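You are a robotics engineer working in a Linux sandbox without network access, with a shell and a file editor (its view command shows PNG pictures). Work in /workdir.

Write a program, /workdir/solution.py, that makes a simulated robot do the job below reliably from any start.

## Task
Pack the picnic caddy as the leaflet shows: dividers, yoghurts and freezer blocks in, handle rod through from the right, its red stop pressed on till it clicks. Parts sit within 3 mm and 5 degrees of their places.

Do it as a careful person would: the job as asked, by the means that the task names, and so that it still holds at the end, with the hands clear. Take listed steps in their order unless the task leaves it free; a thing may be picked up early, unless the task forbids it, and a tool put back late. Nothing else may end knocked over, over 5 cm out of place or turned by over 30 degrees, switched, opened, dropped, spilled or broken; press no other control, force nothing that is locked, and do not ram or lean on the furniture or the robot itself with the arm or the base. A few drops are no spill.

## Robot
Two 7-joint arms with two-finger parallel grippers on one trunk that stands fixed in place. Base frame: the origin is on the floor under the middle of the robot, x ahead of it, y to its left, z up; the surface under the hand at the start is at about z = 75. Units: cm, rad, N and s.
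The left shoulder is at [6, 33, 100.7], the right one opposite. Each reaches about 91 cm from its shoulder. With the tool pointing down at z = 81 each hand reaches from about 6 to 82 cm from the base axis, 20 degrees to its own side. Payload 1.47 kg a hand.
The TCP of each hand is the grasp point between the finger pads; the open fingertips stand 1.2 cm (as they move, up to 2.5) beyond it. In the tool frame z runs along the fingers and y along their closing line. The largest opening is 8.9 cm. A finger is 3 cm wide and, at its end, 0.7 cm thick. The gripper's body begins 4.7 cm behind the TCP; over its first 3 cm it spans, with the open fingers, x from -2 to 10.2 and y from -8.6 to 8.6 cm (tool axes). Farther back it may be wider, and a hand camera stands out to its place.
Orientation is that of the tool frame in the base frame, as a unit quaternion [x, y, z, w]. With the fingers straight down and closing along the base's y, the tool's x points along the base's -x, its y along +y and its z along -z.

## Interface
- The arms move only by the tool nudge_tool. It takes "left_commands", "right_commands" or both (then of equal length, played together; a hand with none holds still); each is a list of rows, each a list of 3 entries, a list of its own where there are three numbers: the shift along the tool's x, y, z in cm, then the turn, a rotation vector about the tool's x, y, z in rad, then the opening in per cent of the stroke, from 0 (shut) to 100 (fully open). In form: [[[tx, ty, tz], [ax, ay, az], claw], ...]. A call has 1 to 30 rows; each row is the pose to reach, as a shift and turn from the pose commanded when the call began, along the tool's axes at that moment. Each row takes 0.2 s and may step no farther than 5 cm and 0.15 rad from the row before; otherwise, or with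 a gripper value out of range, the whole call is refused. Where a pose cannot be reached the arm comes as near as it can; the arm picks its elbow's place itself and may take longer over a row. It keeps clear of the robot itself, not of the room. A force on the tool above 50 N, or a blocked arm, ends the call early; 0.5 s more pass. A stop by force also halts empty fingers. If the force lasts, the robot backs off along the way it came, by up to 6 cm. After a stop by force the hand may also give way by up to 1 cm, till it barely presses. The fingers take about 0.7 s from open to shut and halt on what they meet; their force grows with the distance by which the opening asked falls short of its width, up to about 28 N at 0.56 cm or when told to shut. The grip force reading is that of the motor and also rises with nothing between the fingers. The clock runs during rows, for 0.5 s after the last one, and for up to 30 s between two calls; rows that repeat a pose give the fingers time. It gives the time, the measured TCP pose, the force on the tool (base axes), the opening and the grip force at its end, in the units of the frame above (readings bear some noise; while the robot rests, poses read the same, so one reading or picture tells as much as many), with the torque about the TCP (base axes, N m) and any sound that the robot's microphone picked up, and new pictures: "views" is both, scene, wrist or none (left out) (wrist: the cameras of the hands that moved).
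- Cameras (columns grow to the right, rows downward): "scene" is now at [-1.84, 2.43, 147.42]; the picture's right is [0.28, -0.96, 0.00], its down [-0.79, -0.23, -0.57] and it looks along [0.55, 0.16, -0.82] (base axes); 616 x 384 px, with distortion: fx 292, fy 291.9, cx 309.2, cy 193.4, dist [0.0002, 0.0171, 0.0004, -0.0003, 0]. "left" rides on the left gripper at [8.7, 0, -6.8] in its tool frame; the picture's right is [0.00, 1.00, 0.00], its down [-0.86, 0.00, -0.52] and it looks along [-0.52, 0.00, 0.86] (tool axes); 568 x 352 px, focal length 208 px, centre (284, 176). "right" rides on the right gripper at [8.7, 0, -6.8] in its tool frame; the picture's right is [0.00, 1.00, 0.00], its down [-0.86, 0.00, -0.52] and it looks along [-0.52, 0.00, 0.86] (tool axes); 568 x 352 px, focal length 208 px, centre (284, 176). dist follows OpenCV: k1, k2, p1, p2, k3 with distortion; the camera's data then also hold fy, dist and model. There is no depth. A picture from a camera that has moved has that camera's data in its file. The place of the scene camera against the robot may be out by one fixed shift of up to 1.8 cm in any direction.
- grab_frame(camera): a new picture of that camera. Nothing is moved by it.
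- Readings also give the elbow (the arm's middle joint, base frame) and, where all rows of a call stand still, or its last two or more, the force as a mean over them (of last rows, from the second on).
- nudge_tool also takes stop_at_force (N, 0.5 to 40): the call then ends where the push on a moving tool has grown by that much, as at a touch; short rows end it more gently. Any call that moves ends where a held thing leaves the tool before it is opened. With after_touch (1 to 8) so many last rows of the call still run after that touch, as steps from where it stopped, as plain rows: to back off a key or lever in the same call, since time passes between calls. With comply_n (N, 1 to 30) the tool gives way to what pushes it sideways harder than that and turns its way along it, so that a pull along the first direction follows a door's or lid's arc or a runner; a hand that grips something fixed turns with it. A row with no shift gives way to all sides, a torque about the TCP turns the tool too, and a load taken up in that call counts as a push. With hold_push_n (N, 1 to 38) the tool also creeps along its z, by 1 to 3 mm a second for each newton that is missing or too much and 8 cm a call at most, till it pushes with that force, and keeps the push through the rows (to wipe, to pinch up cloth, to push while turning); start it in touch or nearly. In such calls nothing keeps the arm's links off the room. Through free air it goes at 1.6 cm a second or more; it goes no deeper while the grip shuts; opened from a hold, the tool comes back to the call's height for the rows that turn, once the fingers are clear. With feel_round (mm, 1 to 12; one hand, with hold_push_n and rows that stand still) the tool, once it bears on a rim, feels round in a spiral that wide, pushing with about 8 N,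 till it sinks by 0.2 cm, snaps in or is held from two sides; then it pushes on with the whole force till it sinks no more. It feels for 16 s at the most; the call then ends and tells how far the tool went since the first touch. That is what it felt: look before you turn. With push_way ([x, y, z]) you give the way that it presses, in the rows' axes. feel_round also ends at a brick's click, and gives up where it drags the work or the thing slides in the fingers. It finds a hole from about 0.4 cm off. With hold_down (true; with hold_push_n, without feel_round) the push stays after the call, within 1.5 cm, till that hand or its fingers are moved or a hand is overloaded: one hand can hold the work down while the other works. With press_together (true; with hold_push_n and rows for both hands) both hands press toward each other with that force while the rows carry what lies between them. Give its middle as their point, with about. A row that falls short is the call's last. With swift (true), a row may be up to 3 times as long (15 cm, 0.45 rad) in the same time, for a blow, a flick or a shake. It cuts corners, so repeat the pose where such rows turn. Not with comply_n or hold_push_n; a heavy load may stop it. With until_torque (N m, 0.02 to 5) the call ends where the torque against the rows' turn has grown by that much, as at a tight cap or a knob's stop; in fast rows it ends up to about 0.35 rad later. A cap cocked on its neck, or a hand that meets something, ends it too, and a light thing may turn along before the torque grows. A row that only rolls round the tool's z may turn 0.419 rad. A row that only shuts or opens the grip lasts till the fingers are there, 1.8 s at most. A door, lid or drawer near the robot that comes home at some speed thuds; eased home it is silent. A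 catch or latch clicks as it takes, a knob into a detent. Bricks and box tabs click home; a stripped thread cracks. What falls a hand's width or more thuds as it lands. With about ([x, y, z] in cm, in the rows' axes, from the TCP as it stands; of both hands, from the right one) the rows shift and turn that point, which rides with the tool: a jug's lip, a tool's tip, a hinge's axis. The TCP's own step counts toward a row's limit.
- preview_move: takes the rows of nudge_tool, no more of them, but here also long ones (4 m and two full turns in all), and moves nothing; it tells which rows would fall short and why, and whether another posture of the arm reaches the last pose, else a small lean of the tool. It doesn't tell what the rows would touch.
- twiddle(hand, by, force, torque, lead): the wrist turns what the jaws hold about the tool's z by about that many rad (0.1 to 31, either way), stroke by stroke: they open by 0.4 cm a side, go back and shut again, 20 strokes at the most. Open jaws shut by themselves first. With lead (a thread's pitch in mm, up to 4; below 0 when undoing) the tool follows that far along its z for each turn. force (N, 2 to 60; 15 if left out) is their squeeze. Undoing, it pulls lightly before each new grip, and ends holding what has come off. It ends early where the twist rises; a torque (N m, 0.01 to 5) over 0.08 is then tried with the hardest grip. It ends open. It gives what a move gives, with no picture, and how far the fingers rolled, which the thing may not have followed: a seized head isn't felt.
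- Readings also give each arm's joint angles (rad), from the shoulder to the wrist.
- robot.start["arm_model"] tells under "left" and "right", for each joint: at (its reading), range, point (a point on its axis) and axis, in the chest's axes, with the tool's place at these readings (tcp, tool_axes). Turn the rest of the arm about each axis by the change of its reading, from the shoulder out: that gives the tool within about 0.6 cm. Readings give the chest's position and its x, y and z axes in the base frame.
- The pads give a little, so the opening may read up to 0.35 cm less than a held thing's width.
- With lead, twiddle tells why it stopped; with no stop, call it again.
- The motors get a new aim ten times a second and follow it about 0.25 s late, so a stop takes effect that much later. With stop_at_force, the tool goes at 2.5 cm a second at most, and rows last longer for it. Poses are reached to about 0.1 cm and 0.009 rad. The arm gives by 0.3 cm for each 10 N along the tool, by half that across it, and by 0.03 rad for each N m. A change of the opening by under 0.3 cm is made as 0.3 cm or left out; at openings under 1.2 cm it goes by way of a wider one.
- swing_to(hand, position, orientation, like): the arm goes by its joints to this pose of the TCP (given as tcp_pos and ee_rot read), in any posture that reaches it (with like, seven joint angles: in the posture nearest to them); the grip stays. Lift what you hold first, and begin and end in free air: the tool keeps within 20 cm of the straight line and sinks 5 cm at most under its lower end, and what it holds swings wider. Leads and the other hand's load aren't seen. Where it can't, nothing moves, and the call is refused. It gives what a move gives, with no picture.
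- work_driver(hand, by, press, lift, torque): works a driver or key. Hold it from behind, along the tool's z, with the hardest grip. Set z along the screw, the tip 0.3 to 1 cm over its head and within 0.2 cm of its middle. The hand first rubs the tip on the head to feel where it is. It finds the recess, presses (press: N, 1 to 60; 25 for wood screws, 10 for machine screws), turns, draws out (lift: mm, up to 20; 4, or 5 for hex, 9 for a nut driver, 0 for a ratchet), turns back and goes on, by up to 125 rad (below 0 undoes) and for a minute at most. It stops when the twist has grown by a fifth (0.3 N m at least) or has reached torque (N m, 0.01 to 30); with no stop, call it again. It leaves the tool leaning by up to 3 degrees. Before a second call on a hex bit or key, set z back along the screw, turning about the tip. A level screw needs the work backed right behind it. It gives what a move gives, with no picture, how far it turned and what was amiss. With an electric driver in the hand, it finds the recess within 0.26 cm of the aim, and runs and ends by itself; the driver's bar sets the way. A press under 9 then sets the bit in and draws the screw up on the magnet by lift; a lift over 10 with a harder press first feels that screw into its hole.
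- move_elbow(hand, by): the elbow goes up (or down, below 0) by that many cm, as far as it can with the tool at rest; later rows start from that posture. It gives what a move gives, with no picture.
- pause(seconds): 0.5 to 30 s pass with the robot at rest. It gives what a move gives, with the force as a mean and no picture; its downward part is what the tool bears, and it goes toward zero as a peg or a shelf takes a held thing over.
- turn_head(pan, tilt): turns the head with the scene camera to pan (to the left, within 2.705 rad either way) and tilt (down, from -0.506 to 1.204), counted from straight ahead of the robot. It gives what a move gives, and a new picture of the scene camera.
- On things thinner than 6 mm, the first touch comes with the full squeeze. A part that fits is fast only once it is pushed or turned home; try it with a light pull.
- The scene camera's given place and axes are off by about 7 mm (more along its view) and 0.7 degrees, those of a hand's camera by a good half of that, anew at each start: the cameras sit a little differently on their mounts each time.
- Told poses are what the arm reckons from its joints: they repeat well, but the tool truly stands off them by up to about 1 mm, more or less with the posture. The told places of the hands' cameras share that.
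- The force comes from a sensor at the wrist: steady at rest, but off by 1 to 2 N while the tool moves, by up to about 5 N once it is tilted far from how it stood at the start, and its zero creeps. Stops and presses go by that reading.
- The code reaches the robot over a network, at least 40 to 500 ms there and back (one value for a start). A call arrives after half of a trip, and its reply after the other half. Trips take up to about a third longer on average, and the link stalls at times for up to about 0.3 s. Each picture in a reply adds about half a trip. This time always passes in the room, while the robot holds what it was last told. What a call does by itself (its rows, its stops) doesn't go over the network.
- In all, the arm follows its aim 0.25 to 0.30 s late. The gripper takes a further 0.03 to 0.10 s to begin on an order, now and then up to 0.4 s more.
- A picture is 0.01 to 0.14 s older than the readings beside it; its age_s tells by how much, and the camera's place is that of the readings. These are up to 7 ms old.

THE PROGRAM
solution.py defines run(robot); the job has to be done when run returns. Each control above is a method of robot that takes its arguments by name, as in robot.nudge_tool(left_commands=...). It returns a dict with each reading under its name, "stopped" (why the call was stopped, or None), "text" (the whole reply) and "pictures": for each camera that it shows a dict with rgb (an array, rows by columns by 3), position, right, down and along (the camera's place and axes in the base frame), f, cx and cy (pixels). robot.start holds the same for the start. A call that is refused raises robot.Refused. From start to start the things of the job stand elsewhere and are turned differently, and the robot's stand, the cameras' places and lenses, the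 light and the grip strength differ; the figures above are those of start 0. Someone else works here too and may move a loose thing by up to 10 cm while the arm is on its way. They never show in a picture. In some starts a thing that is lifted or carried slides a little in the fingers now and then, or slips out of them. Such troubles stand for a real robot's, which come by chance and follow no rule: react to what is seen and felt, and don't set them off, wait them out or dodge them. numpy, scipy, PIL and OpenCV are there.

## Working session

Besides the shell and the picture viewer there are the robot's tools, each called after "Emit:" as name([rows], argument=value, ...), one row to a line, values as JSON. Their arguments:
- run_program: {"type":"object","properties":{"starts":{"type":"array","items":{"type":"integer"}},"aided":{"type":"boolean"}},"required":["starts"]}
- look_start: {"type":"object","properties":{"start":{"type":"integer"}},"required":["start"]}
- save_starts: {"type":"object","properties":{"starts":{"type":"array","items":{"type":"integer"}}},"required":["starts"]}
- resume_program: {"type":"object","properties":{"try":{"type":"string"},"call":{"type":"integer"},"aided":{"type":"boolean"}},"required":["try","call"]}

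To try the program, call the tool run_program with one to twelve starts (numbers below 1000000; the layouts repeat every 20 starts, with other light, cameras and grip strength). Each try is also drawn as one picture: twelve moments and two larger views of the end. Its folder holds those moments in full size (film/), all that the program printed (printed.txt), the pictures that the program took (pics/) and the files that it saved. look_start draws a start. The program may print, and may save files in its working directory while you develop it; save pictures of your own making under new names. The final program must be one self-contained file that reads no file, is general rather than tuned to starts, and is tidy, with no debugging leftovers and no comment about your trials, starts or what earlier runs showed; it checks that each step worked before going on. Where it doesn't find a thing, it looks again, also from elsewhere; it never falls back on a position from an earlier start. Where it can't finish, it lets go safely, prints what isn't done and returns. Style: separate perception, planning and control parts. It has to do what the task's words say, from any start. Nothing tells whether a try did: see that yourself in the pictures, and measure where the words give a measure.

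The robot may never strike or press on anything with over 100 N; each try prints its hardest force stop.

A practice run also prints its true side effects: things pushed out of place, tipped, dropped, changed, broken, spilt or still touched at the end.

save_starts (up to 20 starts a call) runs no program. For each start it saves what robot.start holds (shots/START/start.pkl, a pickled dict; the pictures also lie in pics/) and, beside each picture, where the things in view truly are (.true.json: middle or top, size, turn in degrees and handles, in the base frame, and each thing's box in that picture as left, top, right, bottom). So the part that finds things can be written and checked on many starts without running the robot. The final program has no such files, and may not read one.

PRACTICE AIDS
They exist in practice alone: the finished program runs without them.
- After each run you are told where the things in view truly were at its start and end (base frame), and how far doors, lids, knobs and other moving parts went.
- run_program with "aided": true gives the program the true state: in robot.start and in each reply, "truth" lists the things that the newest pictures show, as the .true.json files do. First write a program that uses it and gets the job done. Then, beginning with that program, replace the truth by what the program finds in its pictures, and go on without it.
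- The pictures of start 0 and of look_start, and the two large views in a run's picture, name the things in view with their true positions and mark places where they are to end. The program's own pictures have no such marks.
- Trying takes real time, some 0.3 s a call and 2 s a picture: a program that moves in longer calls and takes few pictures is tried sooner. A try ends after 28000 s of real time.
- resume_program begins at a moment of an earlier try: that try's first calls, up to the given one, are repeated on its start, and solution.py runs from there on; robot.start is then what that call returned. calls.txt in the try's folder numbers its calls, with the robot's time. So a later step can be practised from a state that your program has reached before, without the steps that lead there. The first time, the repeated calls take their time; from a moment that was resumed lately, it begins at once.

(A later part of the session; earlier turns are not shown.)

```bash
cd /workdir && cat src/h_job.py
```

```text
# ======================================================================================
# The job
# ======================================================================================

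ATTEMPTS = 8
LEVEL, ACROSS_THE_ROD = [0, 1], [1, 2]
GOOD_FIT, FAIR_FIT = 0.65, 0.85


def succeeds(name, action):
    """Carry out an action; if anything goes wrong, say what."""
    try:
        action()
    except Exception as trouble:
        print(f'{name}: {trouble}')
        return False
    return True


class Job:
    """The leaflet's steps. Each can be taken up again from whatever state the table is in."""

    def __init__(self, robot):
        self.table = Table()
        self.pilot = Pilot(robot, self.table)
        self.vain_looks, self.clearings, self.disturbed = 0, 0, False

    def steps(self):
        """Each step's name, its action, and whether it can be made up for when the packing is checked."""
        return ([('find the kit', self.survey, False), ('turn the label to the front', self.square_caddy, False)]
                + [(f'put in the {kind}', partial(self.put_divider, kind, place), False) for kind, place in DIVIDERS]
                + [(f'put in the {kind}', partial(self.put_item, kind, place), True) for kind, place in ITEMS]
                + [('put in all yoghurts and freezer blocks', self.inspect, False),
                   ('thread the rod', self.put_rod, False), ('press the stop on', self.put_stop, False),
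                   ('check the result', self.check, False)])

    def do(self):
        """Take the steps in order; gives the names of those that aren't done."""
        steps = self.steps()
        while steps and (self.attempt(*steps[0][:2]) or steps[0][2]):
            steps.pop(0)
        self.finish()
        return ([name for name, _, _ in steps]
                or [f'seat the {kind}' for kind, place in PLACES if not self.table.seated(kind, place, 1)])

    def attempt(self, name, step):
        self.clearings = 0
        for _ in range(ATTEMPTS):
            if succeeds(name, step):
                return True
            succeeds('recover', self.recover)
        return False

    def survey(self):
        pilot, table = self.pilot, self.table
        views = pilot.look('scene', *HANDS)
        if self.vain_looks % 3 == 0:
            for view in views:
                balance_white(view)
        for pan in (0.6, -0.6, 0.1) if self.vain_looks else ():
            views += pilot.glance(pan)
        self.vain_looks += 1
        table.sketch(views)
        views = []
        for hand, tray, shares in (('right', 1, (0.0, 0.3)), ('left', 0, (0.15, 0.65))):
            spot = table.trays[tray].pose[:3, 3]
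            spots = [spot + share * (table.caddy.pose[:3, 3] - spot) for share in shares]
            views += pilot.circle(hand, *spots, self.vain_looks - 1)
            pilot.park(hand)
        table.calibrate(views, *pilot.look('scene'))
        self.vain_looks = 0

    def recover(self):
        """After trouble: see what the hands still hold, raise them, and find whatever has moved."""
        pilot, table = self.pilot, self.table
        self.disturbed = True
        if not table.known:
            return
        for hand in HANDS:
            part = table.held_by(hand)
            if part is table.caddy:
                self.drop_off(hand)
            elif part and not pilot.holds(hand):
                table.forget(part, pilot.tools)
                pilot.grip(hand, release_opening(part.kind, inverse(part.pose)))
        for hand in HANDS:
            part = table.held_by(hand)
            pilot.raise_elbow(hand)
            if not self.threaded(part):
                pilot.rise(hand)
                if part and part.doubts:
                    self.put_back(hand)
                    table.forget(part, None)
        table.review(pilot.look('scene', *HANDS))
        if not any(map(table.held_by, HANDS)):
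            self.search()

    def threaded(self, part):
        """Whether a part is the rod, and sticks in the right gable."""
        if not part or part.kind != 'rod':
            return False
        hole = apply(inverse(self.pilot.located(part)), (GABLE_INSIDE + 0.3, 0, HOLE_HEIGHT))
        return np.hypot(*hole[:2]) < 0.8 and ROD_TIP - 0.3 < hole[2] < ROD_END

    def search(self):
        """Look for missing parts: first where they were last seen, then all over the table."""
        table = self.table
        spots = table.clues + [body.pose[:3, 3] for body in (table.caddy, *table.trays) if self.vain_looks < 3]
        table.clues = []
        for spot in spots:
            for part in self.search_round(spot):
                far = np.linalg.norm((part.at()[:3, 3] - spot)[:2]) > 6
                if far and part.support < SURE_SUPPORT and part in table.parts:
                    table.parts.remove(part)
                    self.search_round(part.at()[:3, 3])
        table.clues = table.clues if table.missing() else []
        self.vain_looks = self.vain_looks + 1 if table.missing() else 0

    def search_round(self, spot):
        """If any part is missing, look all round a spot; gives those that were found."""
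        table, known = self.table, list(self.table.parts)
        if table.missing():
            views = self.pilot.circle(nearer_hand(spot), spot, spot, self.vain_looks)
            table.review(views)
            table.add_packed(views)
            table.add_missing(views, fallen=True)
        return [part for part in table.parts if part not in known]

    def square_caddy(self):
        pilot, table, caddy = self.pilot, self.table, self.table.caddy
        if stands_square(table):
            return
        goal = square_place(table)
        cost, way, poses = plan_turn(table, goal, 2.8)
        if cost > 2 * TOO_HARD:
            raise Trouble('no hand can turn the caddy')
        self.put_back(way.hand)
        pilot.park(OTHER[way.hand])
        pilot.pick(way, 2.8)
        pilot.travel(way.hand, thinned([pilot.tools[way.hand]] + [frame @ way.grip for frame in poses], 2.0))
        pilot.set_down(caddy, goal)
        table.rest(caddy, goal)
        pilot.grip(way.hand, way.opening)
        pilot.rise(way.hand)
        views = pilot.look(way.hand, 'scene')
        table.track(views, caddy)
        table.read_label(views)
        if not stands_square(table):
            raise Trouble('the caddy does not face the front')

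    def spare(self, kind):
        if not self.table.spare(kind):
            self.search()
        if not self.table.spare(kind):
            raise Trouble(f'no {kind} was found')
        return self.table.spare(kind)

    def in_hand(self, kind):
        """The part of a kind that is held already, if any; anything else, or in doubt, is put back."""
        for hand in HANDS:
            part = self.table.held_by(hand)
            if part and (part.kind != kind or part.doubts):
                self.put_back(hand)
        return next(filter(holder, self.table.of_kind(kind)), None)

    def take(self, cost, way, what, lift=2.5):
        """Pick a part up; the other hand is parked first, unless it is already up there to watch it go in."""
        if cost > 2 * TOO_HARD:
            raise Trouble(f'there is no way to take the {what}')
        watched = 'divider' in what or what == 'stop'
        if not watched or self.pilot.tools[OTHER[way.hand]][2, 3] < TABLE_TOP + CADDY_HEIGHT + 3:
            self.pilot.park(OTHER[way.hand])
        self.pilot.pick(way, lift)
        return way.part

    def fetch(self, kind, place):
        """Get a part by its top into a hand that reaches its place; gives the part, and its pose in that place."""
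        table, part = self.table, self.in_hand(kind)
        if not part:
            cost, way = plan_fetch(table, self.spare(kind), place)
            if cost > TOO_HARD and 'divider' not in kind and way and stands(way.part.at()):
                self.set_aside(self.take(*plan_lift(table, [way.part], any_grips(kind)), kind))
                cost, way = plan_fetch(table, [way.part], place)
            elif way:
                self.make_room(way.part, cost)
            part = self.take(cost, way, kind)
        if part.pose[2, 2] > -0.7:
            self.hand_over(part, place)
        return part, plan_delivery(table, part.carrier, part, place, inverse(part.pose))[1]

    def take_handle_part(self, part):
        cost, way = plan_lift(self.table, [part], working_grips(part.kind))
        self.make_room(part, cost)
        return self.take(cost, way, part.kind)

    def make_room(self, part, cost):
        """If the best grip on a part costs too much, set something aside or nudge the part into the open."""
        if cost < AWKWARD + 2 * self.clearings:
            return
        (clearing, way), (nudging, nudge) = plan_clearing(self.table, part), plan_nudge(self.table, part)
        if min(clearing, nudging) < min(cost, TOO_HARD):
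            self.clearings += 1
            part.doubts += 1
            if clearing < max(nudging, AWKWARD):
                self.take(clearing, way, way.part.kind).doubts += 1
                self.set_aside(way.part)
            else:
                self.pilot.nudge(*nudge)
            raise Trouble(f'room had to be made round the {part.kind}')

    def hand_over(self, part, place):
        """Pass a part that is held by its side to the other hand, which takes it by its top."""
        pilot, giver = self.pilot, part.carrier
        cost, frame, grip = plan_handover(self.table, part, place)
        awkward = cost > AWKWARD + 2 * self.clearings
        if cost > TOO_HARD or awkward and plan_setting_aside(self.table, part)[0] < TOO_HARD:
            self.clearings += 1
            self.set_aside(part)
            self.table.forget(part, None)
            raise Trouble(f'the {part.kind} has to be taken anew')
        pilot.park(OTHER[giver])
        pilot.fly(giver, pilot.above(giver, frame @ inverse(part.pose)))
        pilot.take_over(part, OTHER[giver], grip, 3.5)
        pilot.park(giver)

    def set_aside(self, part):
        cost, frame = plan_setting_aside(self.table, part)
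        self.pilot.put_down(part, frame if cost < 2 * TOO_HARD else part.origin)

    def put_divider(self, kind, place):
        pilot, table = self.pilot, self.table
        if table.seated(kind, place, 1):
            return
        if not table.packed():
            self.square_caddy()
        part, place = self.fetch(kind, place)
        hand, hover = part.carrier, shift(z=WALL_TOP - FLOOR_TOP + 0.35) @ place
        pilot.fly(hand, pilot.above(hand, pilot.holding(part, place @ turn(Z, 18 * (kind == 'long divider')))))
        x = place[0, 3] + 2.0 * SIDES[hand] * (kind == 'long divider')
        pilot.watch(OTHER[hand], (x + 19 * SIDES[hand], -19, 25), (x, 0, 6))
        table.track(pilot.look(*HANDS), table.caddy, part)
        # The long divider only just fits between the gables: it goes down askew and is turned square below.
        near = shift(z=0.9) @ hover @ turn(Z, 18 * (kind == 'long divider'))
        if pilot.feel(hand, pilot.holding(part, near), 6, 0.5):
            raise Trouble('it met something over the caddy')
        if kind == 'long divider':
            pilot.align(part, near, LEVEL, 0.15, 1)
            pilot.feel(hand, pilot.holding(part, hover), 6, 0.5)
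        if not any(self.slide_in(part, hover @ change, place) for change in probing(kind)[:15]):
            part.doubts += 1
            raise Trouble('it does not go into its grooves')
        part.pose = inverse(pilot.tools[hand]) @ table.caddy.pose @ place
        pilot.let_go(part)
        table.track(pilot.look(*HANDS), table.caddy, part)

    def slide_in(self, part, aim, place):
        """Lower a divider from a pose over its grooves; if it meets something, raise it again and tell so."""
        pilot, hand = self.pilot, part.carrier
        pilot.align(part, aim, LEVEL, 0.05, 3)
        top, floor = pilot.tools[hand], pilot.holding(part, place)[2, 3]
        bottom = moved(top, (floor - 0.4 - top[2, 3]) * Z)
        if not pilot.feel(hand, moved(top, -0.95 * Z), 3, 0.08):
            pilot.feel(hand, bottom, 5, 0.17)
        if 0.3 < pilot.tools[hand][2, 3] - floor < 2.0:
            pilot.feel(hand, bottom, 12, 0.12)
        if pilot.tools[hand][2, 3] - floor < 0.3:
            return True
        pilot.go(hand, top, 0.5)
        return False

    def put_item(self, kind, place):
        pilot, table = self.pilot, self.table
        if not table.seated(kind, place, 4):
            part, place = self.fetch(kind, place)
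            hand, before = part.carrier, part.pose
            pilot.fly(hand, pilot.above(hand, pilot.holding(part, place)))
            if table.confirm(pilot.look(hand), table.caddy, part) or slide(part, before) > 0.3:
                pilot.watch(OTHER[hand], place[:3, 3] + (19 * SIDES[hand], -19, 22), place[:3, 3] + 11 * Z)
                table.track(pilot.look(*HANDS), table.caddy, part)
            # Unless it has clearly slid, it was seen better before it was gripped.
            if slide(part, before) < 0.35:
                part.pose = before
            else:
                pilot.go(hand, pilot.above(hand, pilot.holding(part, place)))
            self.stand_in(part, place)
        while self.correct(kind, place):
            pass
        if not table.seated(kind, place, 4):
            raise Trouble('it does not stand in its compartment')

    def correct(self, kind, place):
        """Lift an item that is a little off its place and set it down again, a few times at most; tells if so."""
        table, part = self.table, self.table.seated(kind, place, 4)
        if not part or part.corrections > 2 or table.seated(kind, place, GOOD_FIT):
            return False
        part.corrections += 1
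        place = min((place @ turn(Z, yaw) for yaw in spins(kind)), key=lambda option: gap(option, part.pose)[1])
        cost, way = plan_pick(table, [part], [table.caddy.pose @ place])
        if cost < TOO_HARD:
            self.stand_in(self.take(cost, way, kind, 0.6), place)
        return cost < TOO_HARD

    def stand_in(self, part, place):
        pilot, hand = self.pilot, part.carrier
        pilot.set_down(part, self.table.caddy.pose @ place)
        pilot.let_go(part)
        self.table.track(pilot.look(hand), self.table.caddy, part)

    def look_over(self, hand, limit):
        """Look at the caddy from all sides; tells whether every item sits within a limit of misfit."""
        table, middle = self.table, self.table.caddy.pose[:3, 3]
        table.review(self.pilot.circle(hand, middle, middle), from_above=True)
        self.disturbed = False
        return all(table.seated(kind, place, limit) for kind, place in ITEMS)

    def check(self, limit=1):
        hand = nearer_hand(self.table.caddy.pose[:3, 3])
        self.pilot.park(OTHER[hand])
        return self.look_over(hand, limit)

    def inspect(self):
        """Put right whatever item is off its place; once the rod is in, the fingers have no room for that."""
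        for limit in (GOOD_FIT, GOOD_FIT, FAIR_FIT):
            if self.check(limit):
                return
            for kind, place in ITEMS:
                self.put_item(kind, place)

    def put_rod(self):
        """The right hand starts the rod; the left takes it on between the gables and brings it home."""
        pilot, table, caddy = self.pilot, self.table, self.table.caddy
        if table.seated('rod', ROD_HOME, 1.3):
            return
        rod = self.in_hand('rod') or (table.of_kind('rod') or self.spare('rod'))[0]
        if self.threaded(rod) and not holder(rod):
            choices = {'left': rod_grips('left', (ROD_TIP + 4.5, -6.5)), 'right': rod_grips('right', (5.5, 8, 10.3))}
            self.take(*plan_lift(table, [rod], choices), 'rod', 0)
        if not self.threaded(rod):
            self.fetch_rod(rod)
            if self.disturbed and not self.look_over('left', FAIR_FIT):
                self.put_back('right')
                self.inspect()
                rod = self.spare('rod')[0]
                self.fetch_rod(rod)
            pilot.watch('left', (11, -18, 28), (15, 0, 13))
            self.thread(rod, CADDY_HALF_LENGTH, CADDY_HALF_LENGTH - 3)
        if rod.carrier == 'right':
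            pilot.align(rod, rod_place(self.tip(rod)), ACROSS_THE_ROD, 0.15, 1)
            onward = rod_place(CADDY_HALF_LENGTH + 2.7 + ROD_TIP - inverse(rod.pose)[2, 3])
            grip = rod_grip('left', ROD_TIP + 4.5)
            pilot.fly('left', pilot.above('left', caddy.pose @ shift(-4, 0, 4) @ onward @ grip))
            pilot.feel('right', pilot.holding(rod, onward), 9, 0.5)
            pilot.take_over(rod, 'left', grip)
        pilot.watch('right', (12, -21, 24), (-5, 0, 12))
        self.thread(rod, -GABLE_INSIDE, ROD_HOME[0, 3] + ROD_TIP - 0.5)
        pilot.let_go(rod, WIDTHS['rod'] + 1.5)
        table.track(pilot.look(*HANDS), caddy, rod)
        if not table.seated('rod', ROD_HOME, 1.3):
            raise Trouble('it is not all the way in')

    def fetch_rod(self, rod):
        """Bring the rod before the right gable in the right hand, by way of the left one if need be.

        From then on, the place to put it back to is the empty right tray.
        """
        pilot, table = self.pilot, self.table
        if not holder(rod):
            self.take_handle_part(rod)
        if rod.carrier == 'left':
            meeting = pose(meeting_point(table), table.caddy.pose @ turn(Y, 90))
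            pilot.fly('left', pilot.above('left', meeting @ inverse(rod.pose)))
            pilot.take_over(rod, 'right', rod_grip('right', ROD_NECK - 1.8))
        rod.origin = table.trays[1].pose @ shift(z=TRAY_FLOOR + 1.0) @ turn(Y, 90)
        pilot.fly('right', pilot.holding(rod, rod_place(CADDY_HALF_LENGTH + 3)))

    def tip(self, rod):
        return apply(self.pilot.located(rod), ROD_TIP * Z)[0]

    def thread(self, rod, face, end):
        """Bring the rod's tip through the hole in a gable's face, toward an end; both are given by their x."""
        pilot, hand = self.pilot, rod.carrier
        for _ in range(4):
            pilot.align(rod, rod_place(face + 0.6), ACROSS_THE_ROD, 0.1, 4)
            pilot.feel(hand, pilot.holding(rod, rod_place(end)), 5, 0.17)
            if self.tip(rod) < end + 0.9:
                return
            pilot.go(hand, pilot.holding(rod, rod_place(face + 0.6)), 0.5)
        raise Trouble('its tip does not go through the hole')

    def put_stop(self):
        """The left hand sets the stop on the rod's tip and presses it on; the right backs the rod."""
        pilot, table = self.pilot, self.table
        stop = table.seated('stop', STOP_HOME, 4) or self.fetch_stop()
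        if holder(stop):
            pilot.fly('left', pilot.holding(stop, stop_place(4)))
            pilot.watch('right', (-3, -20, 23), (-14, 0, 13))
            pilot.align(stop, stop_place(2.5), ACROSS_THE_ROD, 0.1, 3)
        self.bear_on('right', table.of_kind('rod')[0].pose[0, 3] + ROD_END)
        if holder(stop):
            self.start_stop(stop)
        self.bear_on('left', stop.shape.high[2] - stop.pose[0, 3])
        self.press()

    def fetch_stop(self):
        stop = self.in_hand('stop')
        if not stop:
            stop = self.take_handle_part(self.spare('stop')[0])
            stop.pose = spun(stop.pose, -Z)
        return stop

    def start_stop(self, stop):
        """Slide the stop over the rod's tip, up to its catch, and leave it there.

        Its distance from the hand that backs the rod tells whether it went on.
        """
        pilot, caddy = self.pilot, self.table.caddy
        self.table.track(pilot.look(*HANDS), caddy)
        before = pilot.holding(stop, stop_place(1.8))
        pilot.go('left', before, 1.0)
        met = pilot.feel('left', pilot.holding(stop, stop_place(-1.2)), 6, 0.12)
        span = (pilot.tools['right'] - stop.at(pilot.tools))[:3, 3] @ caddy.pose[:3, 0] - PAD_HALF_WIDTH
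        if not met or span > ROD_HOME[0, 3] + ROD_END - STOP_HOME[0, 3] + 0.62:
            pilot.go('left', before, 0.5)
            raise Trouble('it does not go onto the rod')
        pilot.let_go(stop, WIDTHS['stop'] + 1.5, -4 * caddy.pose[:3, 0] + 2 * Z)
        stop.pose = STOP_HOME

    def bear_on(self, hand, distance):
        """Set the side of the shut fingers against the end of the handle that is this far from the middle."""
        pilot, side = self.pilot, -SIDES[hand]
        spot = side * (distance + PAD_HALF_WIDTH), 0, HOLE_HEIGHT + 1.0
        touch = self.table.caddy.pose @ pointing(spot, 90 + 90 * side)
        pilot.grip(hand, 0)
        pilot.fly(hand, touch @ shift(1.5))
        if not pilot.feel(hand, touch @ shift(-0.8), 2.5, 0.1):
            raise Trouble(f'the {hand} hand does not meet the end of the handle')

    def press(self):
        """Press stop and rod together between the hands till the stop clicks."""
        pilot, way = self.pilot, 0.0
        pilot.clicked = False
        while not pilot.clicked and way < 3.5 and max(np.linalg.norm(pilot.force(hand)) for hand in HANDS) < 41:
            if pilot.advance_both(0.15):
                way = 0.0
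                break
            way += 0.15
        pilot.advance_both(-way - 1.2)
        if not pilot.clicked:
            raise Trouble('it did not click')

    def finish(self):
        """Put down whatever is still held, and take the hands away."""
        for action, hand in product((self.put_back, self.drop_off, self.withdraw), HANDS):
            succeeds('clear up', partial(action, hand))

    def put_back(self, hand):
        pilot, part = self.pilot, self.table.held_by(hand)
        if part and pilot.holds(hand) and not self.threaded(part):
            pilot.put_down(part, part.origin)

    def drop_off(self, hand):
        """Lower what could not be put back till something bears it, and let go."""
        pilot, part = self.pilot, self.table.held_by(hand)
        if part:
            if pilot.holds(hand):
                pilot.feel(hand, moved(pilot.tools[hand], (TABLE_TOP - pilot.tools[hand][2, 3]) * Z), 4, 0.3)
            pilot.let_go(part)

    def withdraw(self, hand):
        if self.table.caddy and not self.table.held_by(hand):
            self.pilot.park(hand)


def run(robot):
    undone = Job(robot).do()
    print('Not done: ' + '; '.join(undone) if undone else 'The caddy is packed.')
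```

```bash
cd /workdir && cat src/g_pilot.py src/f_arms.py
```

```text
# ======================================================================================
# Control: moving over the table, looking and handling
# ======================================================================================

class Pilot(Arms):
    """Moves the hands and what they hold over the table, and keeps the table's state up to date."""

    def __init__(self, robot, table):
        super().__init__(robot)
        self.table = table

    def view(self, camera, pictures):
        return View(camera, pictures[camera], self.table.mounts[camera], self.tools, self.openings, self.elbows)

    def look(self, *cameras):
        return [self.view(camera, self.robot.grab_frame(camera=camera)['pictures']) for camera in cameras]

    def glance(self, pan):
        """Turn the head, and look down at the table."""
        self.note(self.robot.turn_head(pan=pan, tilt=0.96))
        return self.look('scene')

    def extent(self, hand):
        return extent(hand, self.tools, self.openings[hand], self.table.bodies)

    def above(self, hand, goal):
        """The lowest pose over a goal that is clear of everything."""
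        return Skyline(self.table.obstacles()).over(goal, self.extent(hand))

    def rise(self, hand):
        goal = self.above(hand, self.tools[hand])
        if gap(goal, self.tools[hand])[0] > 0.3:
            self.go(hand, goal)

    def nearness(self, hand, tool):
        """The cost of a pose for how little room it leaves the other arm."""
        return max(0.0, 5 - gap_between(limbs(hand, tool, self.openings[hand]), self.limbs(OTHER[hand]))) / 3

    def crowded(self, hand, poses):
        """Whether a path would bring the arm, or what it holds, too near the other arm."""
        part, others, frames = self.table.held_by(hand), self.limbs(OTHER[hand]), [self.tools[hand], *poses]
        series = [[gap_between(limbs(hand, frame, self.openings[hand]), others) for frame in frames]]
        if part:
            series.append([gap_between(as_balls(apply(frame @ part.pose, part.shape.skeleton)), others)
                           for frame in frames])
        return any(min(gaps) < min(0.5, gaps[0] - 0.3) for gaps in series)

    def route(self, hand, goal):
        """The straightest path to a spot over a pose that keeps clear of the other arm, if there is any.

        If the arm reaches high enough, it also clears a caddy that has been moved since it was last seen.
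        """
        table, start, points = self.table, self.tools[hand], self.extent(hand)
        away = unit(((start + goal) / 2 - self.tools[OTHER[hand]])[:3, 3] * [1, 1, 0])
        for leeway in ([Body('leeway', table.caddy.pose)], []):
            skyline = Skyline(table.obstacles() + leeway)
            top = skyline.over(goal, points)
            for bulge in (0, 5, 10) if table.held_by(OTHER[hand]) else (0,):
                poses = flight(start, top, self.turning(hand, goal), points, skyline, bulge * away)
                reached = not leeway or max(stretch(hand, frame) for frame in poses) < LONGEST_STRETCH
                if reached and not self.crowded(hand, poses + line(top, goal, 3)):
                    return poses
            if reached:
                break
        return None

    def cross(self, hand, goal, make_way):
        """Go to a spot over a pose; the other hand makes way if it is free."""
        poses = self.route(hand, goal)
        for aside in (0, 9, 18):
            if not poses and make_way and not self.table.held_by(OTHER[hand]):
                self.park(OTHER[hand], aside, False)
                poses = self.route(hand, goal)
        if not poses:
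            raise Trouble('the arms are in each other\'s way')
        self.travel(hand, poses)
        self.check_hold(hand)

    def fly(self, hand, goal, make_way=True):
        """Go to a pose over the top of everything."""
        if self.wound_up(hand):
            self.cross(hand, parking_pose(self.table, hand, 0), make_way)
            self.unwind(hand)
        self.cross(hand, goal, make_way)
        self.land(hand, goal)
        self.check_hold(hand)

    def park(self, hand, aside=0, make_way=True):
        """Bring a hand up and out to its own side, or by so much farther."""
        goal = parking_pose(self.table, hand, aside)
        if ((goal - self.tools[hand])[:3, 3] * [-(aside > 0), SIDES[hand], 1]).max() > 3:
            self.fly(hand, goal, make_way)

    def watch(self, hand, eye, target):
        """Bring a hand's camera to an eye point and aim it at a target, both in the caddy's frame."""
        options = [(cost + effort(hand, tool, 0) + self.nearness(hand, tool), tool)
                   for cost, tool in outlooks(*apply(self.table.caddy.pose, [eye, target]))]
        tool = cheapest(options, lambda tool: 0 if self.route(hand, tool) else 0.5)[1]
        if gap(self.tools[hand], tool)[0] > 1.5:
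            self.fly(hand, tool)

    def circle(self, hand, first, last, variation=0):
        """Four views in four directions, from over a line of spots; variations look from higher up and askew."""
        stations = list(zip((50, 140, 230, 310), (12, 0, 12, 0), np.linspace(first, last, 4)))
        views = []
        for roll, pitch, (x, y, _) in stations[::1 if self.state[f'{hand}_joint angles'][6] < 0 else -1]:
            spot = (max(x, 42), y, TABLE_TOP + 24 + 6 * (variation % 2))
            yaw = bearing(hand, spot) + SIDES[hand] * (roll + 15 * (variation % 3) * np.sign(180 - roll))
            self.fly(hand, self.above(hand, within_reach(hand, pointing(spot, yaw, pitch))))
            views += self.look(hand)
        return views

    def check_hold(self, hand):
        part = self.table.held_by(hand)
        if part and not self.holds(hand):
            raise Trouble(f'the {part.kind} slipped out of the {hand} hand')

    def squeeze(self, hand, kind, expected):
        """Grip a part, a yoghurt no harder than it needs; tells whether it is there with about that width."""
        for opening in (expected - np.array([0.33, 0.63, 0.93]) if 'yoghurt' in kind else [0]):
            if self.grip(hand, opening) - opening > 0.17:
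                return -0.6 < self.openings[hand] - expected < 0.4
        return False

    def close_on(self, way, out):
        """With the hand open before a part: go round it, from the given side, and grip it.

        Where the fingertips have to go low, they feel for the floor first.
        """
        hand, part, grip, opening = way
        goal, expected = part.at(self.tools) @ grip, width(part.kind, grip)
        self.go(hand, moved(goal, (overreach(way, self.tools, out) + 0.7) * out))
        growth = fingertip(expected) - fingertip(opening)
        low = apply(goal, fingertip(expected) * Z)[2] < floor_under(goal, self.table.trays) + 0.25
        if self.feel(hand, moved(goal, -(growth + 0.5) * low * out), *((4, 0.1) if low else (7, 0.4))):
            if (self.tools[hand] - goal)[:3, 3] @ out > 0.35:
                raise Trouble(f'the fingers met something on their way to the {part.kind}')
            self.go(hand, moved(self.tools[hand], (growth + 0.08) * out))
        if not self.squeeze(hand, part.kind, expected):
            self.grip(hand, opening)
            raise Trouble(f'the {part.kind} is not between the fingers')
        frame = inverse(self.tools[hand]) @ part.at(self.tools)
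        part.pose, part.carrier = moved(frame, -(frame @ grip)[1, 3] * Y), hand

    def pick(self, way, lift=2.5):
        hand, part, grip, opening = way
        out = upward(part.at() @ grip)
        self.rise(hand)
        self.grip(hand, opening)
        try:
            self.fly(hand, moved(part.at() @ grip, (overreach(way, self.tools, out) + 1.8) * out))
            self.table.track(self.look(hand), *filter(None, [part.carrier, part]))
            part.origin = part.at()
            self.close_on(way, out)
        except Trouble:
            part.doubts += 1
            self.table.failed_poses.append(part.at() @ grip)
            raise
        self.go(hand, moved(self.tools[hand], lift * Z), 0.8)
        self.check_hold(hand)

    def nudge(self, hand, tool, stroke, by_the_top):
        """Bring the shut fingers down to a pose, or lightly onto whatever is there, and make a stroke."""
        self.park(OTHER[hand])
        self.grip(hand, 0)
        self.table.failed_poses.append(tool)  # unless the part gets away from here
        self.fly(hand, tool @ shift(z=-3.5))
        touched = self.feel(hand, tool @ shift(z=1.2 * by_the_top), 3, 0.1)
        pressing = {'hold_push_n': 4, 'push_way': (-tool[2, :3]).tolist()} if touched else {}
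        self.follow(hand, line(self.tools[hand], moved(self.tools[hand], stroke), 0.4), stop_at_force=12, **pressing)
        self.go(hand, self.tools[hand] @ shift(z=-3.5), 0.5)

    def take_over(self, part, hand, grip, distance=1.3):
        """Take a part that the other hand holds, after a look from a distance; that hand lets go and draws back."""
        giver, way = part.carrier, Way(hand, part, grip, width(part.kind, grip) + 1.9)
        goal = part.at(self.tools) @ grip
        self.grip(hand, way.opening)
        self.fly(hand, goal @ shift(z=-overreach(way, self.tools, -goal[:3, 2]) - distance))
        self.table.track(self.look(*HANDS), part)
        self.close_on(way, -goal[:3, 2])
        self.grip(giver, self.openings[giver] + 1.9)
        self.go(giver, self.tools[giver] @ shift(z=-4 if part.kind == 'rod' else -6))

    def let_go(self, part, opening=None, away=None):
        hand, grip = part.carrier, inverse(part.pose)
        way = Way(hand, part, grip, opening or release_opening(part.kind, grip))
        self.table.rest(part, part.at(self.tools))
        self.grip(hand, way.opening)
        self.go(hand, moved(self.tools[hand], (overreach(way, self.tools, Z) + 1.8) * Z if away is None else away), 1.0)

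    def holding(self, part, place):
        """The tool pose that has a held part at a pose in the caddy's frame."""
        return self.table.caddy.pose @ place @ inverse(part.pose)

    def located(self, part):
        return inverse(self.table.caddy.pose) @ part.at(self.tools)

    def align(self, part, place, across, tolerance, tries):
        """Bring a held part to a pose in the caddy's frame by eye, minding two of the caddy's axes."""
        corners = box(*zip(part.shape.low, part.shape.high))
        self.raise_elbow(part.carrier)
        for _ in range(tries):
            self.table.track(self.look(*HANDS), self.table.caddy, part)
            error = np.abs(apply(self.located(part), corners) - apply(place, corners))
            if error[:, across].max() < tolerance and error.max() < 0.3:
                return
            self.go(part.carrier, self.holding(part, place), 1.0, stop_at_force=20)

    def set_down(self, part, frame):
        """Lower a held part onto whatever bears it at a pose in the base frame."""
        hand, goal = part.carrier, frame @ inverse(part.pose)
        self.go(hand, moved(goal, (self.tools[hand][2, 3] - goal[2, 3]) * Z), 1.0)
        early = self.tools[hand][2, 3] > goal[2, 3] + 1.3 and self.feel(hand, moved(goal, 1.0 * Z), 5, 0.5)
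        if not early:
            self.feel(hand, moved(goal, -1.0 * Z), 4, 0.12)
        if self.tools[hand][2, 3] - goal[2, 3] > 2.0:
            raise Trouble(f'the {part.kind} met something on its way down')
        part.pose = inverse(self.tools[hand]) @ frame

    def put_down(self, part, frame):
        """Carry a held part to a pose; one that is in doubt may have swung down in the fingers, and goes high."""
        hand, sag = part.carrier, 0.0
        if part.doubts:
            sag = 0.8 * np.abs(apply(part.pose, part.shape.skeleton)[:, 0]).max()
            self.go(hand, raised(hand, self.tools[hand], sag))
        self.fly(hand, raised(hand, self.above(hand, frame @ inverse(part.pose)), sag))
        self.set_down(part, frame)
        self.let_go(part)


# ======================================================================================
# Control: the arms
# ======================================================================================

class Arms:
    """Moves the hands to poses in the base frame and keeps the latest readings."""

    def __init__(self, robot):
        self.robot, self.state = robot, robot.start
        self.asked = self.openings
        self.clicked = False

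    @property
    def tools(self):
        return {hand: pose(self.state[f'{hand}_tcp_pos'], Rotation.from_quat(self.state[f'{hand}_ee_rot']).as_matrix())
                for hand in HANDS}

    @property
    def openings(self):
        return {hand: float(self.state[f'{hand}_opening']) for hand in HANDS}

    @property
    def elbows(self):
        return {hand: np.array(self.state[f'{hand}_elbow'], float) for hand in HANDS}

    def note(self, reply):
        self.state = reply
        self.clicked |= any(word in str(reply.get('heard')) for word in ('snap', 'click'))
        return reply['stopped']

    def rows(self, hand, steps):
        claw = float(np.clip(100 * self.asked[hand] / FULL_OPENING, 0, 100))
        return {f'{hand}_commands': [[step[:3, 3].tolist(), rotvec(step).tolist(), claw] for step in steps]}

    def send(self, hand, steps, **options):
        """One call, with poses relative to the commanded one; tells why it was stopped, if so."""
        return self.note(self.robot.nudge_tool(**self.rows(hand, steps), **options))

    def advance_both(self, way):
        """Shift both hands by this much along their own x axes, away from their cameras."""
        steps = [shift(x=-part) for part in np.linspace(0, way, 4 + int(abs(way) / 0.3))[1:]]
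        return self.note(self.robot.nudge_tool(**self.rows('left', steps), **self.rows('right', steps)))

    def follow(self, hand, poses, **options):
        origin = self.tools[hand]
        poses = line(origin, poses[0], 4.5)[:-1] + poses
        while poses:
            count = 1
            while count < min(30, len(poses)) and gap(origin, poses[count])[1] < 165:
                count += 1
            stopped = self.send(hand, [inverse(origin) @ frame for frame in poses[:count]], **options)
            if stopped:
                return stopped
            origin, poses = poses[count - 1], poses[count:]
        return None

    def go(self, hand, goal, step=2.0, **options):
        """Move in a straight line through free air."""
        self.arrive(hand, goal, self.follow(hand, line(self.tools[hand], goal, step) + [goal], **options))

    def land(self, hand, goal):
        """Go down to a pose, ready to stop at anything that has been put in the way."""
        if np.greater(gap(self.tools[hand], goal), (0.3, 1)).any():
            self.go(hand, goal, 1.0, stop_at_force=10)

    def arrive(self, hand, goal, stopped, slack=1):
        distance, angle = gap(self.tools[hand], goal)
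        if stopped or distance > slack or angle > 4 * slack:
            raise Trouble(f'the {hand} hand fell short by {distance:.1f} cm ({stopped or "out of reach"})')

    def feel(self, hand, goal, force, step=0.15):
        """Move in a straight line till the push has grown by the force; tells whether it did."""
        held = self.holds(hand)
        stopped = self.follow(hand, line(self.tools[hand], goal, step), stop_at_force=force)
        if held and not self.holds(hand) or stopped and 'force' not in stopped:
            raise Trouble(f'the {hand} hand was stopped ({stopped})')
        return bool(stopped)

    def holds(self, hand):
        return self.openings[hand] - self.asked[hand] > 0.12

    def grip(self, hand, opening):
        """Ask for an opening; gives the one that the fingers came to."""
        self.asked[hand] = opening
        self.send(hand, [np.eye(4)] * 2)
        return self.openings[hand]

    def force(self, hand):
        return np.array(self.state[f'{hand}_wrist_force'], float)

    def turning(self, hand, goal):
        """Roughly the change of yaw toward a pose that keeps the last joint within its range."""
        return SIDES[hand] * (posture(hand, goal)[2] - np.degrees(self.state[f'{hand}_joint angles'][6]))

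    def limbs(self, hand):
        return limbs(hand, self.tools[hand], self.openings[hand], self.elbows[hand])

    def raise_elbow(self, hand):
        """The elbow strays as the hand moves and turns; bring it back on top, away from the room."""
        wanted, elbow = posture(hand, self.tools[hand])[1], self.elbows[hand]
        if np.linalg.norm(elbow - wanted) > 10 and elbow[2] < wanted[2] - 1:
            self.note(self.robot.move_elbow(hand=hand, by=float(wanted[2] - elbow[2] + 1)))

    def wound_up(self, hand):
        """Whether the shoulder has turned nearly to its end, as it may when the elbow passes over it."""
        return abs(self.state[f'{hand}_joint angles'][0]) > (2.8 if self.holds(hand) else 2.3)

    def unwind(self, hand):
        """Turn the shoulder back, with the hand in open air."""
        position, orientation, angles = (self.state[f'{hand}_{key}'] for key in ('tcp_pos', 'ee_rot', 'joint angles'))
        like = [-float(np.radians(bearing(hand, position))), 0.0, 0.0, *angles[3:]]
        self.note(self.robot.swing_to(hand=hand, position=position, orientation=orientation, like=like))

    def travel(self, hand, poses):
        """Follow a long path through free air, minding the elbow on the way."""
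        while poses:
            start = self.tools[hand]
            count = next((i for i, frame in enumerate(poses[:-6]) if gap(start, frame)[1] > 95), len(poses))
            self.arrive(hand, poses[count - 1], self.follow(hand, poses[:count]), 3)
            self.raise_elbow(hand)
            poses = poses[count:]
```

```bash
cd /workdir && cat runs/067_start1064/printed.txt; ls runs/067_start1064; wc -l runs/067_start1064/calls.txt; tail -90 runs/067_start1064/calls.txt | cut -c1-220
```

```text
put in the freezer block: the caddy is not where it was
put in the orange yoghurt: the orange yoghurt is not where it was
put in the orange yoghurt: the right hand fell short by 0.0 cm (stopped in row 3 (right hand): the held thing left the tool; the commanded pose is now the measured one)
put in the orange yoghurt: the orange yoghurt has to be taken anew
thread the rod: the rod is not between the fingers
thread the rod: the right hand fell short by 2.7 cm (out of reach)
press the stop on: the right hand fell short by 1.7 cm (out of reach)
press the stop on: the right hand fell short by 1.4 cm (out of reach)
press the stop on: the right hand fell short by 1.4 cm (out of reach)
press the stop on: the right hand fell short by 1.3 cm (out of reach)
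press the stop on: the right hand fell short by 2.0 cm (out of reach)
press the stop on: the right hand fell short by 2.4 cm (out of reach)
press the stop on: the right hand fell short by 1.9 cm (out of reach)
press the stop on: the right hand fell short by 1.8 cm (out of reach)
Not done: press the stop on; check the result
calls.txt
film
film.png
pics
printed.txt
solution.py
792 runs/067_start1064/calls.txt
703 1486.7 s grab_frame
704 1489.3 s nudge_tool
705 1492.4 s nudge_tool
706 1496.8 s nudge_tool
707 1500.0 s nudge_tool
708 1500.0 s grab_frame
709 1500.2 s grab_frame
710 1502.2 s nudge_tool
711 1502.2 s grab_frame
712 1502.3 s grab_frame
713 1503.9 s nudge_tool
714 1508.0 s nudge_tool
715 1511.0 s nudge_tool
716 1512.4 s nudge_tool
717 1512.5 s grab_frame
718 1512.5 s grab_frame
719 1512.6 s grab_frame
720 1515.2 s nudge_tool
721 1518.4 s nudge_tool
722 1522.6 s nudge_tool
723 1526.0 s nudge_tool
724 1526.1 s grab_frame
725 1526.2 s grab_frame
726 1528.4 s nudge_tool
727 1528.5 s grab_frame
728 1528.6 s grab_frame
729 1530.2 s nudge_tool
730 1534.1 s nudge_tool
731 1536.9 s nudge_tool
732 1538.1 s nudge_tool
733 1538.2 s grab_frame
734 1538.2 s grab_frame
735 1538.3 s grab_frame
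736 1541.0 s nudge_tool
737 1544.1 s nudge_tool
738 1548.2 s nudge_tool
739 1551.6 s nudge_tool
740 1551.6 s grab_frame
741 1551.7 s grab_frame
742 1553.7 s nudge_tool
743 1553.8 s grab_frame
744 1553.9 s grab_frame
745 1555.5 s nudge_tool
746 1559.5 s nudge_tool
747 1562.3 s nudge_tool
748 1563.7 s nudge_tool
749 1563.7 s grab_frame
750 1563.8 s grab_frame
751 1563.9 s grab_frame
752 1566.5 s nudge_tool
753 1569.7 s nudge_tool
754 1574.1 s nudge_tool
755 1577.3 s nudge_tool
756 1577.4 s grab_frame
757 1577.5 s grab_frame
758 1579.5 s nudge_tool
759 1579.5 s grab_frame
760 1579.7 s grab_frame
761 1581.2 s nudge_tool
762 1585.1 s nudge_tool
763 1588.1 s nudge_tool
764 1589.5 s nudge_tool
765 1589.6 s grab_frame
766 1589.7 s grab_frame
767 1589.8 s grab_frame
768 1592.3 s nudge_tool
769 1595.5 s nudge_tool
770 1599.7 s nudge_tool
771 1603.1 s nudge_tool
772 1603.2 s grab_frame
773 1603.3 s grab_frame
774 1605.5 s nudge_tool
775 1605.5 s grab_frame
776 1605.6 s grab_frame
777 1607.4 s nudge_tool
778 1611.3 s nudge_tool
779 1614.3 s nudge_tool
780 1615.5 s nudge_tool
781 1615.6 s grab_frame
782 1615.7 s grab_frame
783 1615.8 s grab_frame
784 1622.2 s nudge_tool
785 1623.2 s nudge_tool
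786 1628.4 s nudge_tool
787 1630.9 s nudge_tool
788 1632.1 s nudge_tool
789 1633.7 s nudge_tool
790 1637.9 s nudge_tool
791 1642.7 s nudge_tool
792 1647.7 s nudge_tool
```

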